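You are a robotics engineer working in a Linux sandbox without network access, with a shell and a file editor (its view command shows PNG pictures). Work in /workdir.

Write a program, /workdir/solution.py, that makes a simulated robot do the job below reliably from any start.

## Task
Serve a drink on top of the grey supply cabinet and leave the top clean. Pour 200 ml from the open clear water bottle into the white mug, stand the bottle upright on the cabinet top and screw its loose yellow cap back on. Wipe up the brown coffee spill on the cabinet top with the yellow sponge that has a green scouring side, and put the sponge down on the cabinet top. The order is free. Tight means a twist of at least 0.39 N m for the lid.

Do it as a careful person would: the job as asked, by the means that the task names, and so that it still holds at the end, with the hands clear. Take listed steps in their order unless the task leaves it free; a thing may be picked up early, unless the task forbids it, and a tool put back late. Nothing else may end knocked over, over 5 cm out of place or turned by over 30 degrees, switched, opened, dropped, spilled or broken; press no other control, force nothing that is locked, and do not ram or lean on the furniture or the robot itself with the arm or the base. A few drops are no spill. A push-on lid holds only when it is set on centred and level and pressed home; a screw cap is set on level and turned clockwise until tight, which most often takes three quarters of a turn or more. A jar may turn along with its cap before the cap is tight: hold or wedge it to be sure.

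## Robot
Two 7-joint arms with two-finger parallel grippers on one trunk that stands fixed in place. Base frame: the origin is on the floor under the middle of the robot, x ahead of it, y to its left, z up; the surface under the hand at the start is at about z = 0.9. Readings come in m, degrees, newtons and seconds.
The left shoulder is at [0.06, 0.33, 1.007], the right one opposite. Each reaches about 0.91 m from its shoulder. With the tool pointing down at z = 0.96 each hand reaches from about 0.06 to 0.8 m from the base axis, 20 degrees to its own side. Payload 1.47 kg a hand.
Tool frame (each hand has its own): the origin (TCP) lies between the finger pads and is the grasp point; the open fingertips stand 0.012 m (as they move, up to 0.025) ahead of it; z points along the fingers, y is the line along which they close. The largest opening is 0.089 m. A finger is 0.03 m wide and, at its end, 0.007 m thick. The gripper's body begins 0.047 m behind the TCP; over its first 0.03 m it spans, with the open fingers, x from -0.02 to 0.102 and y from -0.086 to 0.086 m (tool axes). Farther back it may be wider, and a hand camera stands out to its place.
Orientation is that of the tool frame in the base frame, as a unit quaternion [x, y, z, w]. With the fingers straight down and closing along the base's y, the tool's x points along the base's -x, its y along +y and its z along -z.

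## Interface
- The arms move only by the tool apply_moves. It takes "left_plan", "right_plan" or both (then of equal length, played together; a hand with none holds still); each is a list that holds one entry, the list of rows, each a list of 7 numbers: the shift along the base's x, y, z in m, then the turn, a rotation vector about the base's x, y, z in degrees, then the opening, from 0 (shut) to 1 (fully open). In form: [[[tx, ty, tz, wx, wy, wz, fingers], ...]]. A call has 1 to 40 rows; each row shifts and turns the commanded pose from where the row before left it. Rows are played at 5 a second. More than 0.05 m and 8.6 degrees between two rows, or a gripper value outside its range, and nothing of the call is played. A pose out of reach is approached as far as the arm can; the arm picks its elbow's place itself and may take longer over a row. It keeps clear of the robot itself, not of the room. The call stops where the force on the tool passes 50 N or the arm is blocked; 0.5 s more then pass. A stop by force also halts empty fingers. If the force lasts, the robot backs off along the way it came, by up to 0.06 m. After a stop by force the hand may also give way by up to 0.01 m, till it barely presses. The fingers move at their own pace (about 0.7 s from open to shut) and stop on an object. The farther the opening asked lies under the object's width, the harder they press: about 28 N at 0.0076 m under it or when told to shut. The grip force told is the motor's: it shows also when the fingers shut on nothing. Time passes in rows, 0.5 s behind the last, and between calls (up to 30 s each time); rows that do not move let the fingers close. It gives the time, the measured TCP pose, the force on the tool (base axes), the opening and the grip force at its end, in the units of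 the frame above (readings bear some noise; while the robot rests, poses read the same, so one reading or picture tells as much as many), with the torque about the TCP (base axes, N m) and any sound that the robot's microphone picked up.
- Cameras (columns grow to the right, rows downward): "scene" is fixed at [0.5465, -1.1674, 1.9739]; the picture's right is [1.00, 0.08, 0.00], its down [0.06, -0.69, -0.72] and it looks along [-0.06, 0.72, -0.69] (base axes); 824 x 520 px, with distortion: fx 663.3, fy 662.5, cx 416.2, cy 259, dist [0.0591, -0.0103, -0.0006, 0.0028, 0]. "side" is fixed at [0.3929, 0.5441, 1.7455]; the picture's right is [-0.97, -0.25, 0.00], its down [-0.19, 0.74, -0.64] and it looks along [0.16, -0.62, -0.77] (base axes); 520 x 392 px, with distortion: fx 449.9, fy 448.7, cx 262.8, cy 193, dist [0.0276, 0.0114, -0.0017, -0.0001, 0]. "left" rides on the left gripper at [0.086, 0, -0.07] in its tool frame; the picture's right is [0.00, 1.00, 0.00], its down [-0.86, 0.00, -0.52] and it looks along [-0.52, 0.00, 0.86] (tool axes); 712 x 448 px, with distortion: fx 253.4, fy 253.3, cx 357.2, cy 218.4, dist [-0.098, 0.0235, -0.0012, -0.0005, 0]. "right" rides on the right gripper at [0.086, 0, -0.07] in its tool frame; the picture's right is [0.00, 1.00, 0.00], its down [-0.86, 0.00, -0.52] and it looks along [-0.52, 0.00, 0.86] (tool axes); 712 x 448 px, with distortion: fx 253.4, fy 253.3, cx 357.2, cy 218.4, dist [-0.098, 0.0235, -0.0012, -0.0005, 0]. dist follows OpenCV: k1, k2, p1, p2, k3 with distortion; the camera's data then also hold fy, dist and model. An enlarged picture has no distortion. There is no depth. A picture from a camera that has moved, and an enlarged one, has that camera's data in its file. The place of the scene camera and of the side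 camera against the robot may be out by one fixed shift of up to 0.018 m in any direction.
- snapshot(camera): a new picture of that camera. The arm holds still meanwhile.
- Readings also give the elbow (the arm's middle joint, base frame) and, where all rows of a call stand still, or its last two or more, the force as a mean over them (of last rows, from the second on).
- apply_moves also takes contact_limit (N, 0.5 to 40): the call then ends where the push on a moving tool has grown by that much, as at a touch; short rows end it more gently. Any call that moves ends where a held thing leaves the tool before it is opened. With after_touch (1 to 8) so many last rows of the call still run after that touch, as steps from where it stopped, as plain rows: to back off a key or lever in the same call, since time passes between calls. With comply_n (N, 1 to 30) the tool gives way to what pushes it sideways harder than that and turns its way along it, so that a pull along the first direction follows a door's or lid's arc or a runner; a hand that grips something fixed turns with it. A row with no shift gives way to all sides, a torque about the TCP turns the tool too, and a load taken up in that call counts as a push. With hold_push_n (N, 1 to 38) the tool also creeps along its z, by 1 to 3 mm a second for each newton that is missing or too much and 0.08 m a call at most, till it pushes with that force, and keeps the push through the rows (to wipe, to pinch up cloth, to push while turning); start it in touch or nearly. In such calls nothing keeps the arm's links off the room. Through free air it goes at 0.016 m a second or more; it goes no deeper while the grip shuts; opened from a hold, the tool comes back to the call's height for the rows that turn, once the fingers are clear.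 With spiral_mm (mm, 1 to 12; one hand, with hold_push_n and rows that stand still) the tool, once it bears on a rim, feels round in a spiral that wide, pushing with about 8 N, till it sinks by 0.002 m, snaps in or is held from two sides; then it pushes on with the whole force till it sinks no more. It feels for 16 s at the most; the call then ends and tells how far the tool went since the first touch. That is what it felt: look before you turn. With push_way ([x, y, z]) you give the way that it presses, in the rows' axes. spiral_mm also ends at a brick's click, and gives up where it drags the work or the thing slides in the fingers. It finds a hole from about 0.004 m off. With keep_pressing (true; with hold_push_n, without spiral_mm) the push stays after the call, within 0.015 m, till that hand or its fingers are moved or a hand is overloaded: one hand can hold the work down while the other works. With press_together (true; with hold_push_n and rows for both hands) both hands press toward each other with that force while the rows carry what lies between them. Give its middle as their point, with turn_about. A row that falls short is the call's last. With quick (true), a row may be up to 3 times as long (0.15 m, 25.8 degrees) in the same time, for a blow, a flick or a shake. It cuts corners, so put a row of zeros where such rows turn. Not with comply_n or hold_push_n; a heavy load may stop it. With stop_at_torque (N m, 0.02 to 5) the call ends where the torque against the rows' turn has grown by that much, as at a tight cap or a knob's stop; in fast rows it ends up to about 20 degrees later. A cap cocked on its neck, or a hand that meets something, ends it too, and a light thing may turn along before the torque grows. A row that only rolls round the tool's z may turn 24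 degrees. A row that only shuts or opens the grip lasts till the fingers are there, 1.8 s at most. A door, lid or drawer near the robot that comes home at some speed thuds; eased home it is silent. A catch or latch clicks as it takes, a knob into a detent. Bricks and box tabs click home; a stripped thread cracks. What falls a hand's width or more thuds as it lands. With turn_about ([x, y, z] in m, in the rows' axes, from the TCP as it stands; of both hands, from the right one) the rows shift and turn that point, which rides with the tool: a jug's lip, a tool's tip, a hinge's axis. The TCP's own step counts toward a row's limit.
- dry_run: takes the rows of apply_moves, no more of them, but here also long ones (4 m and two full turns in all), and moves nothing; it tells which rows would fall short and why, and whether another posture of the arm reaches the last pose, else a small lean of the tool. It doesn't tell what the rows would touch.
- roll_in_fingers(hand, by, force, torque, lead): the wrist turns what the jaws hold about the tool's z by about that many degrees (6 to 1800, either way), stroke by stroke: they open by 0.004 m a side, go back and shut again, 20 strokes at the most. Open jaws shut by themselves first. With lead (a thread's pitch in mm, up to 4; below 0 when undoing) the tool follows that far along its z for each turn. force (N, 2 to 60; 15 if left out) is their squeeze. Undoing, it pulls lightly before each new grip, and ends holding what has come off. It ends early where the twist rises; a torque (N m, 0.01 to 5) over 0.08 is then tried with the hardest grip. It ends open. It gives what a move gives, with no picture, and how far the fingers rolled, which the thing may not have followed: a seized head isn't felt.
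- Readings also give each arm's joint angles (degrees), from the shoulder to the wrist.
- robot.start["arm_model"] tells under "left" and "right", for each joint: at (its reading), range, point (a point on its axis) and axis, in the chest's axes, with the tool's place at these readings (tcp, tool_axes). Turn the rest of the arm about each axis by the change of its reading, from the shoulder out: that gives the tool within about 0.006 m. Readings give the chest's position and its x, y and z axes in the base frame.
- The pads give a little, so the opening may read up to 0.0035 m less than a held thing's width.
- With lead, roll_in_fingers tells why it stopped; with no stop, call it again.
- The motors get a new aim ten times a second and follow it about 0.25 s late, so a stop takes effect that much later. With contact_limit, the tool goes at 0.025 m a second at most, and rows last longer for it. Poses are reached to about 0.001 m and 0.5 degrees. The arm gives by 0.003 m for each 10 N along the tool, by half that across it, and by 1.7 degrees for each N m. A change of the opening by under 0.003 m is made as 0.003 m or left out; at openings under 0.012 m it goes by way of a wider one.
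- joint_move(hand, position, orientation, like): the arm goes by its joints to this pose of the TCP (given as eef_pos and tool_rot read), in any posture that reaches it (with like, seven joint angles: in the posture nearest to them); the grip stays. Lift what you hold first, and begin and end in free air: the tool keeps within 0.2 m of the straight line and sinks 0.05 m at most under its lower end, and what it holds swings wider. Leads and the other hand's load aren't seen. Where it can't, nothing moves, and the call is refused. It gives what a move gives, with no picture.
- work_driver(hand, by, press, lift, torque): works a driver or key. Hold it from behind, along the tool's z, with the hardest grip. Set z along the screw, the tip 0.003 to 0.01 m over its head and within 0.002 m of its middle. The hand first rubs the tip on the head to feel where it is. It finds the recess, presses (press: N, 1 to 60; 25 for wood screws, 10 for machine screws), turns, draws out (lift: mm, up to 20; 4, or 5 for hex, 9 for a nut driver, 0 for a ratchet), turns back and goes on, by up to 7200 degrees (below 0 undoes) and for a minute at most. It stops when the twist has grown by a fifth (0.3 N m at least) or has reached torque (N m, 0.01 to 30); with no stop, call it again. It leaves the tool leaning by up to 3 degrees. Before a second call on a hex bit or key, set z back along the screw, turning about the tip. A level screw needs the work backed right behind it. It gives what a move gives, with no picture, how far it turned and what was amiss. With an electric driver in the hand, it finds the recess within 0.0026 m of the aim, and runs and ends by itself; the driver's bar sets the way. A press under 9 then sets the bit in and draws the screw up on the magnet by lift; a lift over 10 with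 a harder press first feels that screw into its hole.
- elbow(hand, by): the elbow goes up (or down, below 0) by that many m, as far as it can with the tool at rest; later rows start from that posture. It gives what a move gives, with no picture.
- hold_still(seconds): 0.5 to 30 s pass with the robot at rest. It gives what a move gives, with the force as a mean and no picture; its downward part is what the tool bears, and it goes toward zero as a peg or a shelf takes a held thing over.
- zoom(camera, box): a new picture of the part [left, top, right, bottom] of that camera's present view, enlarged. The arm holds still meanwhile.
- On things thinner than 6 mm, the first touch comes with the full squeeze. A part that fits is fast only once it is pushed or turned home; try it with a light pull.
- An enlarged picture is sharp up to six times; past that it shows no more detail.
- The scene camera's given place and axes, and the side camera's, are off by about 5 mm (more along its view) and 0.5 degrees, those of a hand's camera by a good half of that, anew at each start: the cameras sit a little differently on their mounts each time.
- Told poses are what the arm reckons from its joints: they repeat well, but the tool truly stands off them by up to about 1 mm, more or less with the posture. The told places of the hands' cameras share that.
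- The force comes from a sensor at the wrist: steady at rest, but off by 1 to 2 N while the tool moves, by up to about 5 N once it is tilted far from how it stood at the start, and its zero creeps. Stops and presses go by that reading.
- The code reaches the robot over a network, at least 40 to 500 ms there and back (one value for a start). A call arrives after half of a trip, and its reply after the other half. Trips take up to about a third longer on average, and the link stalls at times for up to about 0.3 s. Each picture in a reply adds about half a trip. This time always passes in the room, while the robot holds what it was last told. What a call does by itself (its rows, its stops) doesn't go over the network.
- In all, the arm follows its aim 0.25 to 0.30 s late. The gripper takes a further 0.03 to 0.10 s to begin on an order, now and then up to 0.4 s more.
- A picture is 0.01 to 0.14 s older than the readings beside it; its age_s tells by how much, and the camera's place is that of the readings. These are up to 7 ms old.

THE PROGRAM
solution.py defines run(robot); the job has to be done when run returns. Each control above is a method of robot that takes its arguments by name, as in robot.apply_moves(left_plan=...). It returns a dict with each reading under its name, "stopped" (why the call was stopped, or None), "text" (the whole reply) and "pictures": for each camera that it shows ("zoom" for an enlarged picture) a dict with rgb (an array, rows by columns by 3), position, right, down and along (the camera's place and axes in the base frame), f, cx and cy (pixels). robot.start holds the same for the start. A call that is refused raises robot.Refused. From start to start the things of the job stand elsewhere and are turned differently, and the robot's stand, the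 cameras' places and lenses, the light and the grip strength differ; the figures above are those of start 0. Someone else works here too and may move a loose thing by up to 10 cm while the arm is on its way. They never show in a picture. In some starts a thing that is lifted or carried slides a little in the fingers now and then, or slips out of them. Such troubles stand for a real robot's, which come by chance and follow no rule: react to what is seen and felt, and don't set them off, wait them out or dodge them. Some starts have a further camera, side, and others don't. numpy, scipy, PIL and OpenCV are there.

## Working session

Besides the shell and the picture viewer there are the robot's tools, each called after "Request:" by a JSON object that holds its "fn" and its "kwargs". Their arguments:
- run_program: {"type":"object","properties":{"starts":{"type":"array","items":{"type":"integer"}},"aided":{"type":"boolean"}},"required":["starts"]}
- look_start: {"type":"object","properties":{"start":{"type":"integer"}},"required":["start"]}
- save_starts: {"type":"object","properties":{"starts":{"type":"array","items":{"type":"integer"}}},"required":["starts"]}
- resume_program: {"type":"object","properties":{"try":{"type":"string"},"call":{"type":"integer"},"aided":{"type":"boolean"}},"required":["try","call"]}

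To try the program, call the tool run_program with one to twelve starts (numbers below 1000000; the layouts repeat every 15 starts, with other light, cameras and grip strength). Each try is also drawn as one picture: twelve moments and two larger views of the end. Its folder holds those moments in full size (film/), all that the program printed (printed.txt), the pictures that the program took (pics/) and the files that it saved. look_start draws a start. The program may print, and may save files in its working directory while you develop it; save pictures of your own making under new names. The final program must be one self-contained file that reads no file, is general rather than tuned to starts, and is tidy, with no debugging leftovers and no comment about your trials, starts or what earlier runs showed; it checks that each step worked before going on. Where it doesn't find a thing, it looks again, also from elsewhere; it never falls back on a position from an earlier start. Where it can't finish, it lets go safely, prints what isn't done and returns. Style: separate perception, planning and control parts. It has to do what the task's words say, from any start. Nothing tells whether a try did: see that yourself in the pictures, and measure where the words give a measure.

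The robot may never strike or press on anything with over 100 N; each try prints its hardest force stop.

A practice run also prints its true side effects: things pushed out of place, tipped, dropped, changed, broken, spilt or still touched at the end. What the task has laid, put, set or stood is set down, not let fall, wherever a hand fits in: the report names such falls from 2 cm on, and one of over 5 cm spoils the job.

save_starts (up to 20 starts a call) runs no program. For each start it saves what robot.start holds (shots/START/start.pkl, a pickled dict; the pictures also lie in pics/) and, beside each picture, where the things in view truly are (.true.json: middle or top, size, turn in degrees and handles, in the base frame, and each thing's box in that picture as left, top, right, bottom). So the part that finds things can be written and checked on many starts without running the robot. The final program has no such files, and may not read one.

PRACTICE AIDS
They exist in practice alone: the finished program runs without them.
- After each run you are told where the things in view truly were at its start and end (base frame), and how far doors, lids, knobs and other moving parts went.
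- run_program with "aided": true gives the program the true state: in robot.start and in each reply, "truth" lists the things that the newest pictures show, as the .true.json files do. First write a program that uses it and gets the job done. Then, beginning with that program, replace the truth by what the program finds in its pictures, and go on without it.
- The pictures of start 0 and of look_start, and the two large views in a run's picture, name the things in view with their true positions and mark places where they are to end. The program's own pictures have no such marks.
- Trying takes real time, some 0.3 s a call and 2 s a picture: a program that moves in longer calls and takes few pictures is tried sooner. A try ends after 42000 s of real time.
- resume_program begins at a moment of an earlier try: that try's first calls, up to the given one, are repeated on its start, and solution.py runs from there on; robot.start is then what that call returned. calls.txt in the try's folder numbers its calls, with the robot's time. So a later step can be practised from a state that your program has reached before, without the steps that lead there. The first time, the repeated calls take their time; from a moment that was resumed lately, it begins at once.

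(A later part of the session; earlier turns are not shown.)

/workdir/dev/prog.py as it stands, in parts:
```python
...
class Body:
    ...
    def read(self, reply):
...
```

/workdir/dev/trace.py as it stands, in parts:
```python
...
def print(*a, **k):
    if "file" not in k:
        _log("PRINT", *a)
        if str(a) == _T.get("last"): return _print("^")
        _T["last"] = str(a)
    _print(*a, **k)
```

```bash
cd /workdir; for d in data/02[5-9]_* data/03*; do t=$(grep -h "PRINT Trouble" $d/trace.txt 2>/dev/null | sed 's/.*PRINT Trouble in //' | sort | uniq -c | tr -s ' ' | tr '\n' ';'); [ -n "$t" ] && echo "$(basename $d):$t"; done | cut -c1-330
```

```text
025_start10: 1 pouring 200 ml: the bottle slipped out of the right hand.;
025_start2: 1 pouring 200 ml: the mug holds only 40 ml.;
025_start3: 8 pouring 200 ml: the mug is not where it was.;
025_start8: 1 freeing the left hand: the left hand has no way to a place for the cap.; 1 screwing the cap on: could not find the cap.; 5 screwing the cap on: the bottle is not under the hand.; 1 screwing the cap on: the bottle is not where it was.; 1 screwing the cap on: the neck does not show under the hand.;
026_start11: 14 freeing the right hand: the right hand has no way to a place for the bottle.; 1 pouring 200 ml: the bottle has slid too far in the fingers.; 1 pouring 200 ml: the mug is not where it was.; 1 pouring 200 ml: the right hand has no way to a place for the bottle.; 5 pouring 200 ml: the right hand has no way to where 
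026_start13: 1 screwing the cap on: the bottle is not where it was.; 7 screwing the cap on: the cap is not tight on the neck.;
026_start14: 1 pouring 200 ml: the bottle has slid too far in the fingers.; 1 pouring 200 ml: the bottle is not where it was.; 1 screwing the cap on: the bottle is not where it was.; 1 wiping up the spill: the bottle is not where it was.;
026_start3: 1 screwing the cap on: the bottle is not where it was.; 1 wiping up the spill: the sprayer is not where it was.;
028_start13: 8 clearing the hands: the right hand has no way to a place for the bottle.; 1 pouring 200 ml: the bottle has slid too far in the fingers.; 2 pouring 200 ml: the right hand did not arrive: it is out of reach.; 5 pouring 200 ml: the right hand has no way to a place for the bottle.; 8 screwing the cap on: the right han
028_start23: 2 pouring 200 ml: the bottle did not come to stand on the top.; 2 pouring 200 ml: the bottle has slid too far in the fingers.;
028_start27: 1 pouring 200 ml: the bottle did not come to stand on the top.; 2 pouring 200 ml: the bottle has slid too far in the fingers.; 1 screwing the cap on: the cap has slid in the fingers.;
028_start29: 6 pouring 200 ml: the bottle did not come to stand on the top.; 1 pouring 200 ml: the bottle has slid too far in the fingers.;
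028_start30: 1 pouring 200 ml: the bottle has slid too far in the fingers.;
028_start31: 1 pouring 200 ml: the bottle did not come to stand on the top.; 1 pouring 200 ml: the bottle has slid too far in the fingers.;
029_start31: 3 pouring 200 ml: the mug is not where it was.;
030_start25: 1 screwing the cap on: the right hand did not arrive: stopped in row 4 (right hand): the arm was blocked (forearm on something outside); the commanded pose is now the measured one.;
030_start33: 1 pouring 200 ml: the bottle has slid too far in the fingers.;
030_start45: 1 pouring 200 ml: the mug is not where it was.;
031_start52: 1 screwing the cap on: the cap has slid in the fingers.;
031_start60: 1 pouring 200 ml: could not find the bottle.; 2 pouring 200 ml: the bottle did not come to stand on the top.; 4 pouring 200 ml: the bottle has slid too far in the fingers.; 1 pouring 200 ml: the mug is not where it was.; 8 screwing the cap on: could not find the bottle.;
032_start64: 5 screwing the cap on: the cap is not tight on the neck.; 3 screwing the cap on: the right hand did not get hold of the bottle.;
032_start71: 1 pouring 200 ml: the bottle has slid too far in the fingers.; 1 screwing the cap on: the cap has slid in the fingers.;
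034_start84: 2 pouring 200 ml: the mug is not where it was.;
034_start86: 2 pouring 200 ml: the bottle has slid too far in the fingers.; 7 screwing the cap on: could not find the cap.; 1 screwing the cap on: the cap is not tight on the neck.;
034_start89: 8 screwing the cap on: the cap is not tight on the neck.;
```

```bash
cd /workdir/dev; cat > lint.py <<'EOF'
import ast,re,collections
src=open('prog.py').read(); tree=ast.parse(src)
words=collections.Counter(re.findall(r'[A-Za-z_]\w*',src))
for n in ast.walk(tree):
    if isinstance(n,(ast.FunctionDef,ast.ClassDef)) and words[n.name]<2: print('unused def',n.name)
    if isinstance(n,(ast.Import,ast.ImportFrom)):
        for a in n.names:
            if words[a.asname or a.name]<2: print('unused import',a.name)
    if isinstance(n,ast.FunctionDef):
        st={x.id for x in ast.walk(n) if isinstance(x,ast.Name) and isinstance(x.ctx,ast.Store)}|{a.arg for a in n.args.args}
        ld={x.id for x in ast.walk(n) if isinstance(x,ast.Name) and isinstance(x.ctx,ast.Load)}
        u=st-ld-{'_','self'}
        if u: print('unused local',n.name,u)
loads={x.id for x in ast.walk(tree) if isinstance(x,ast.Name) and isinstance(x.ctx,ast.Load)}|{x.attr for x in ast.walk(tree) if isinstance(x,ast.Attribute) and isinstance(x.ctx,ast.Load)}
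for x in ast.walk(tree):
    if isinstance(x,ast.Name) and isinstance(x.ctx,ast.Store) and x.id.isupper() and x.id not in loads: print('unused const',x.id)
    if isinstance(x,ast.Attribute) and isinstance(x.ctx,ast.Store) and x.attr not in loads: print('unused attr',x.attr)
L=src.splitlines(); print(len(L),'lines; over 120:',sum(len(l)>120 for l in L),'over 130:',[i+1 for i,l in enumerate(L) if len(l)>130])
EOF
python lint.py
```

```text
unused const BOTTLE_RADIUS
1813 lines; over 120: 32 over 130: [1002, 1015, 1047, 1051, 1061]
```

```bash
cd /workdir; grep -n -B14 -A22 "PRINT Trouble" data/025_start10/trace.txt | cut -c1-230; grep -l "left the tool" data/*/trace.txt
```

```text
106-[56 90s]      r [ 0.6938 -0.1644  1.0141] [  53   19  -46  124  154   56 -150] w0.0887/0 [-0.5  0.3 -0.1]  
107-[56 90s] > sight_from_side right 0.0220
108-[57 90s] < sight_from_side [ 0.6942 -0.1639  0.9   ]
109-[57 90s] > weigh right
110-[58 92s] < weigh 3.0581
111-[59 94s]      r [ 0.694  -0.1652  1.0142] [  52   19  -46  124  153   56 -150] w0.0601/8 [-0.5 -0.9  0.9]  
112-[60 96s]      r [ 0.6944 -0.1648  1.0142] [  52   19  -46  124  153   56 -150] w0.0571/17 [ 0.1 -0.6  2.5]  
113-[62 98s]      r [ 0.6947 -0.1646  1.0559] [  54   13  -47  122  150   49 -149] w0.0544/8 [-1.1  0.7  2.3]  
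114-[62 98s] > weigh right
115-[63 100s] < weigh -247.7064
116-[63 100s] > start_on right _ the mug
117-[65 102s]      r [ 0.6863 -0.1775  1.1175] [  52    6  -47  119  132   47 -138] w0.0517/0 [-0.7  0.2 -0.1] stopped in row 3 (right hand): the held thing left the tool; the commanded pose is now the measured one 
118-[65 102s] ! start_on the bottle slipped out of the right hand
119-[65 102s] ! serve the bottle slipped out of the right hand
120:[65 102s] PRINT Trouble in pouring 200 ml: the bottle slipped out of the right hand.
121-[65 102s] > free_hands
122-[66 104s]      l [0.3004 0.3391 1.2803] [  39  -32  -19   88  -12  122 -164] w0.0887/0 [ 0.1  0.5 -0.3]  
123-[66 104s] > start_on right _ where it should go
124-[68 108s]      r [ 0.2996 -0.3398  1.28  ] [  46  -34  -22   88  -14  123 -160] w0.0517/0 [-0.1  0.7  0. ]  
125-[68 108s] < start_on [ 0.3  -0.34  1.28]{}
126-[69 110s]      r [ 0.2999 -0.3398  1.2801] [  46  -34  -22   88  -14  123 -160] w0.0887/0 [-0.2  0.2  0.1]  
127-[69 110s] > serve
128-[69 110s] > survey bottle,mug
129-[69 110s] > start_on left _ where it should go
130-[71 112s]      l [0.3492 0.1795 1.2807] [  43  -15  -11   77   -3  117 -149] w0.0887/0 [0.  0.4 0.5]  
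131-[71 112s] < start_on [0.35 0.18 1.28]{}
132-[71 112s] > start_on right _ where it should go
133-[73 114s]      r [ 0.3504 -0.1792  1.2801] [  50  -15  -16   77   -4  117 -148] w0.0887/0 [-0.4  0.1  0.3]  
134-[73 114s] < start_on [ 0.35 -0.18  1.28]{}
135-[75 114s] < survey {mug:[0.5182 0.0687 0.9   ], bottle:[ 0.6906 -0.1624  0.9   ], cap:[ 0.4298 -0.1687  0.9   ], sponge:[0.397 0.059 0.9  ], sprayer:[0.6322 0.0528 0.9   ]}
136-[75 114s] > start_on left _ where it should go
137-[77 116s]      l [0.3    0.3407 1.2795] [  39  -32  -19   88  -12  122 -164] w0.0887/0 [0.2 0.5 0. ]  
138-[77 116s] < start_on [0.3  0.34 1.28]{}
139-[77 116s] > grasp right bottle
140-[77 116s] > start_on right _ the bottle
141-[79 122s]      r [ 0.608  -0.2202  1.0133] [  49    0  -50  141  136   59 -154] w0.0887/0 [-1.   0.2  0. ]  
142-[79 122s] < start_on [ 0.6906 -0.1624  1.014 ]{opening:1.0000}
data/021_start2/trace.txt
data/025_start10/trace.txt
data/032_start64/trace.txt
data/032_start71/trace.txt
```

```bash
cd /workdir; for r in 021_start2 032_start71; do echo == $r; grep -n -B7 -A5 "left the tool" data/$r/trace.txt | cut -c1-200 | head -30; done
```

```text
== 021_start2
350-[229 376s] < sight_from_side [ 0.4686 -0.1988  0.9   ]
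351-[229 376s] > weigh right
352-[230 378s] < weigh -43.8328
353-[231 380s]      r [ 0.4684 -0.1983  1.0153] [  47  -29  -54  158  103   54 -151] w0.0588/8 [ 0.1 -0.8  0.5]  
354-[232 382s]      r [ 0.4681 -0.1988  1.0156] [  47  -29  -54  158  103   54 -151] w0.0570/18 [-0.5 -1.4  3.2]  
355-[232 382s] > load_mark right
356-[233 382s] < load_mark [-0.1308 -0.0016  0.0031]
357:[234 384s]      r [ 0.4682 -0.1993  1.0559] [  43  -36  -47  157  101   47 -144] w0.0514/0 [ 0.5 -0.5  0. ] stopped in row 5 (right hand): the held thing left the tool; the commanded pose is now t
358-[234 384s] ! serve the bottle slipped out of the right hand
359-[234 384s] PRINT Trouble in pouring 200 ml: the bottle slipped out of the right hand.
360-[234 384s] > free_hands
361-[234 384s] > start_on right _ where it should go
362-[236 389s]      r [ 0.3005 -0.3396  1.2798] [  50  -35  -23   88  -15  123 -158] w0.0514/0 [-0.1 -0.6 -1. ]  
== 032_start71
642-[360 424s] < refine [0.3453 0.0343 0.9   ]
643-[361 425s]      r [ 0.3544 -0.0653  1.0145] [  81  -35  -72  154   74   60 -140] w0.0887/0 [ 0.3 -0.7  1.5]  
644-[362 430s]      r [0.3455 0.0349 1.0138] [ 103  -27  -74  149   96   55 -148] w0.0887/0 [ 0.6 -0.6  1.7]  
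645-[362 430s] > sight_from_side right 0.0220
646-[363 430s] < sight_from_side [0.3453 0.0343 0.9   ]
647-[363 430s] > weigh right
648-[364 432s] < weigh -167.1764
649:[365 434s]      r [0.3453 0.0347 1.0139] [ 103  -27  -74  149   96   55 -148] w0.0592/5 [ 0.4 -0.6  1.7] stopped in row 2 (right hand): the held thing left the tool; the commanded pose is now the 
650-[366 436s]      r [0.3454 0.0345 1.014 ] [ 103  -27  -74  149   96   55 -148] w0.0551/17 [ 0.4 -1.   1.9]  
651-[367 436s] > set_cap_on left right
652-[367 436s] > follow_slip left
653-[368 436s] < follow_slip 0.0000,0.0000
654-[368 436s] > rim_pose left right 0.0000
```

```bash
cd /workdir/dev; for f in src/*.py; do awk -v f=$(basename $f) 'length>120{print f":"NR": "$0}' $f; done; cat ed.py
```

```text
a_models.py:68:         + [(0, 0, 0.148, 0.027), (0, 0, 0.162, 0.022), (0, 0, 0.176, 0.018), (0, 0, 0.194, 0.0165), (0, 0, 0.203, 0.014)]),
a_models.py:70:     "sponge": np.array(list(itertools.product(np.linspace(-0.036, 0.036, 5), (-0.021, 0, 0.021), (0.01, 0.022), [0.01]))),
a_models.py:287:         self.volumes = np.array([np.histogram(heights, np.r_[-1, self.HEADS], weights=cells)[0].cumsum() for heights in over_lip])
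a_models.py:326:                 level = np.hypot(np.maximum(np.abs(x - middle) - half_x, 0), np.maximum(np.abs(y) - half_y, 0)) - rounding
b_perception.py:19:     best = optimize.minimize(lambda units: -score(start + units @ steps), 0 * start, method="Nelder-Mead", options=options)
b_perception.py:129:         seen = np.all((pixels >= 0) & (pixels <= self.size - 1), -1) & (distance < self.free[cells[..., 1], cells[..., 0]])
b_perception.py:184:         return [points[labels == index + 1] for index in np.argsort(-sizes) if sizes[index] * self.step ** 2 >= least_area]
b_perception.py:377:     offset = fit_band(view, name, lambda x, y: shift(vectors(x, y, 0)) @ guess, [np.arange(-slack, slack, 0.0008)] * 2, squash)
b_perception.py:409:     """The grip in which the bottle shows, or None. Glare may hide a flank of the ring, so the known grip is preferred."""
b_perception.py:459:     """The millilitres in the mug, within bounds, from the line where the water's tint begins on its far wall; or None."""
b_perception.py:472:     strength = np.where((np.isfinite(steps).sum(1) >= 25) & (volumes > max(least, 25)) & (volumes < most), mean_seen(steps, 1), 0)
c_planning.py:82:         parts = [self.gaps(name, placed(flat[first:first + 2000], spheres), skip) for first in range(0, len(flat), 2000)]
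c_planning.py:119:             clear = np.flatnonzero(np.all(self.tool_gaps(name, ways) >= np.minimum(wanted - 0.003, share * self.TRAVEL_GAP), 1))
c_planning.py:127:                 effort = length(np.diff(origin(ways), axis=1)) + 0.002 * length(rotation_between(ways[:, :-1], ways[:, 1:]))
c_planning.py:133:         """Two sets of random poses, above the start and above the goal; a whole turn takes the hand round the other way."""
c_planning.py:153:             azimuth, lean, offset, opening = combinations((0, 180), (0, 15, -15, 30, -30), np.arange(-2, 3) / 100, (1, 0.9, 0.82))
c_planning.py:166:             hover = shift(0.1 * (vectors(0, 0, np.sin(np.radians(slope))) - np.cos(np.radians(slope))[:, None] * heading(azimuth))) @ grasp
c_planning.py:168:             costs = np.abs(azimuth - natural) / 400 + pitch / 70 + 6 * (height - 0.114) + slope / 600 + 1.5 * (1 - opening)
c_planning.py:171:             gaps[opening == value] = self.tool_gaps(name, approach[opening == value], (thing, "top"), width=value * OPEN).min(1)
c_planning.py:179:         x, y = combinations(*(np.arange(low + reach + 0.015, high - reach - 0.015, 0.015) for low, high in zip(scene.low, scene.high)))
c_planning.py:211:         around = (self.scene.distance(places[..., None, :] + ring, ("bottle",)).min(-1) > 0.04) & (self.scene.room_distance(places) > 0.13)
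c_planning.py:215:         return np.where(around & (span < 0.555) & (stretch > 0.36), crowding + ramp(span, 0.48, 0.68) + ramp(stretch, 0.5, 0.2), np.inf)
c_planning.py:225:         inset = np.minimum(np.where(crosswise, SPONGE_SIZE[1], SPONGE_SIZE[0]) / 2 - 0.013 + short / 2, np.ptp(sideways, axis=0) / 2)
c_planning.py:228:                    ((first - spare, lanes[0]), (last + spare, lanes[0]), (last + spare, lanes[1]), (first - spare, lanes[1]))]
c_planning.py:246:         costs = np.abs(azimuth + spin - bearing(mug - hand.arm.shoulder) - 45) / 300 + np.cos(np.radians(spin)) + 15 * lift
c_planning.py:261:         marks = np.concatenate([wall, np.broadcast_to(circle(MUG_INNER, 12) + mug + MUG_HEIGHT * Z, (len(eyes), 12, 3))], 1)
d_control.py:106:         return reply["fingers rolled"], torque if "torque asked for" in stopped else float(slipping[1]) if slipping else 0.0
d_control.py:333:         if length(placed(grip, spheres) - placed(hand.grip, spheres)).max() > (0.002 if hand.load == "bottle" else 0.0005):
e_job.py:19:         steps = {"wiping up the spill": self.wipe_up, "pouring 200 ml": self.serve, "screwing the cap on": self.close_bottle,
e_job.py:45:             return bool(hand.load) and ((hand.pose @ hand.grip)[2, 3] < TOP + 0.004 or not self.body.holds(name, hand.load))
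e_job.py:149:             raise Trouble("the water in the mug does not show" if level is None else f"the mug holds only {level:.0f} ml")
e_job.py:166:             self.body.move("left", self.rim_pose("left", "right", CAP_SEAT - BOTTLE_HEIGHT), step=0.005, contact_limit=5)
def edit(p,*pairs):
    p=p if p.startswith('/') else '/workdir/dev/src/'+p; s=open(p).read()
    for a,b in pairs:
        if isinstance(a,tuple):
            i=s.index(a[0]); j=s.index(a[1],i+1) if a[1] else len(s); s=s[:i]+b+s[j:]
        else:
            assert s.count(a)==1,(s.count(a),a); s=s.replace(a,b)
    open(p,'w').write(s)
```

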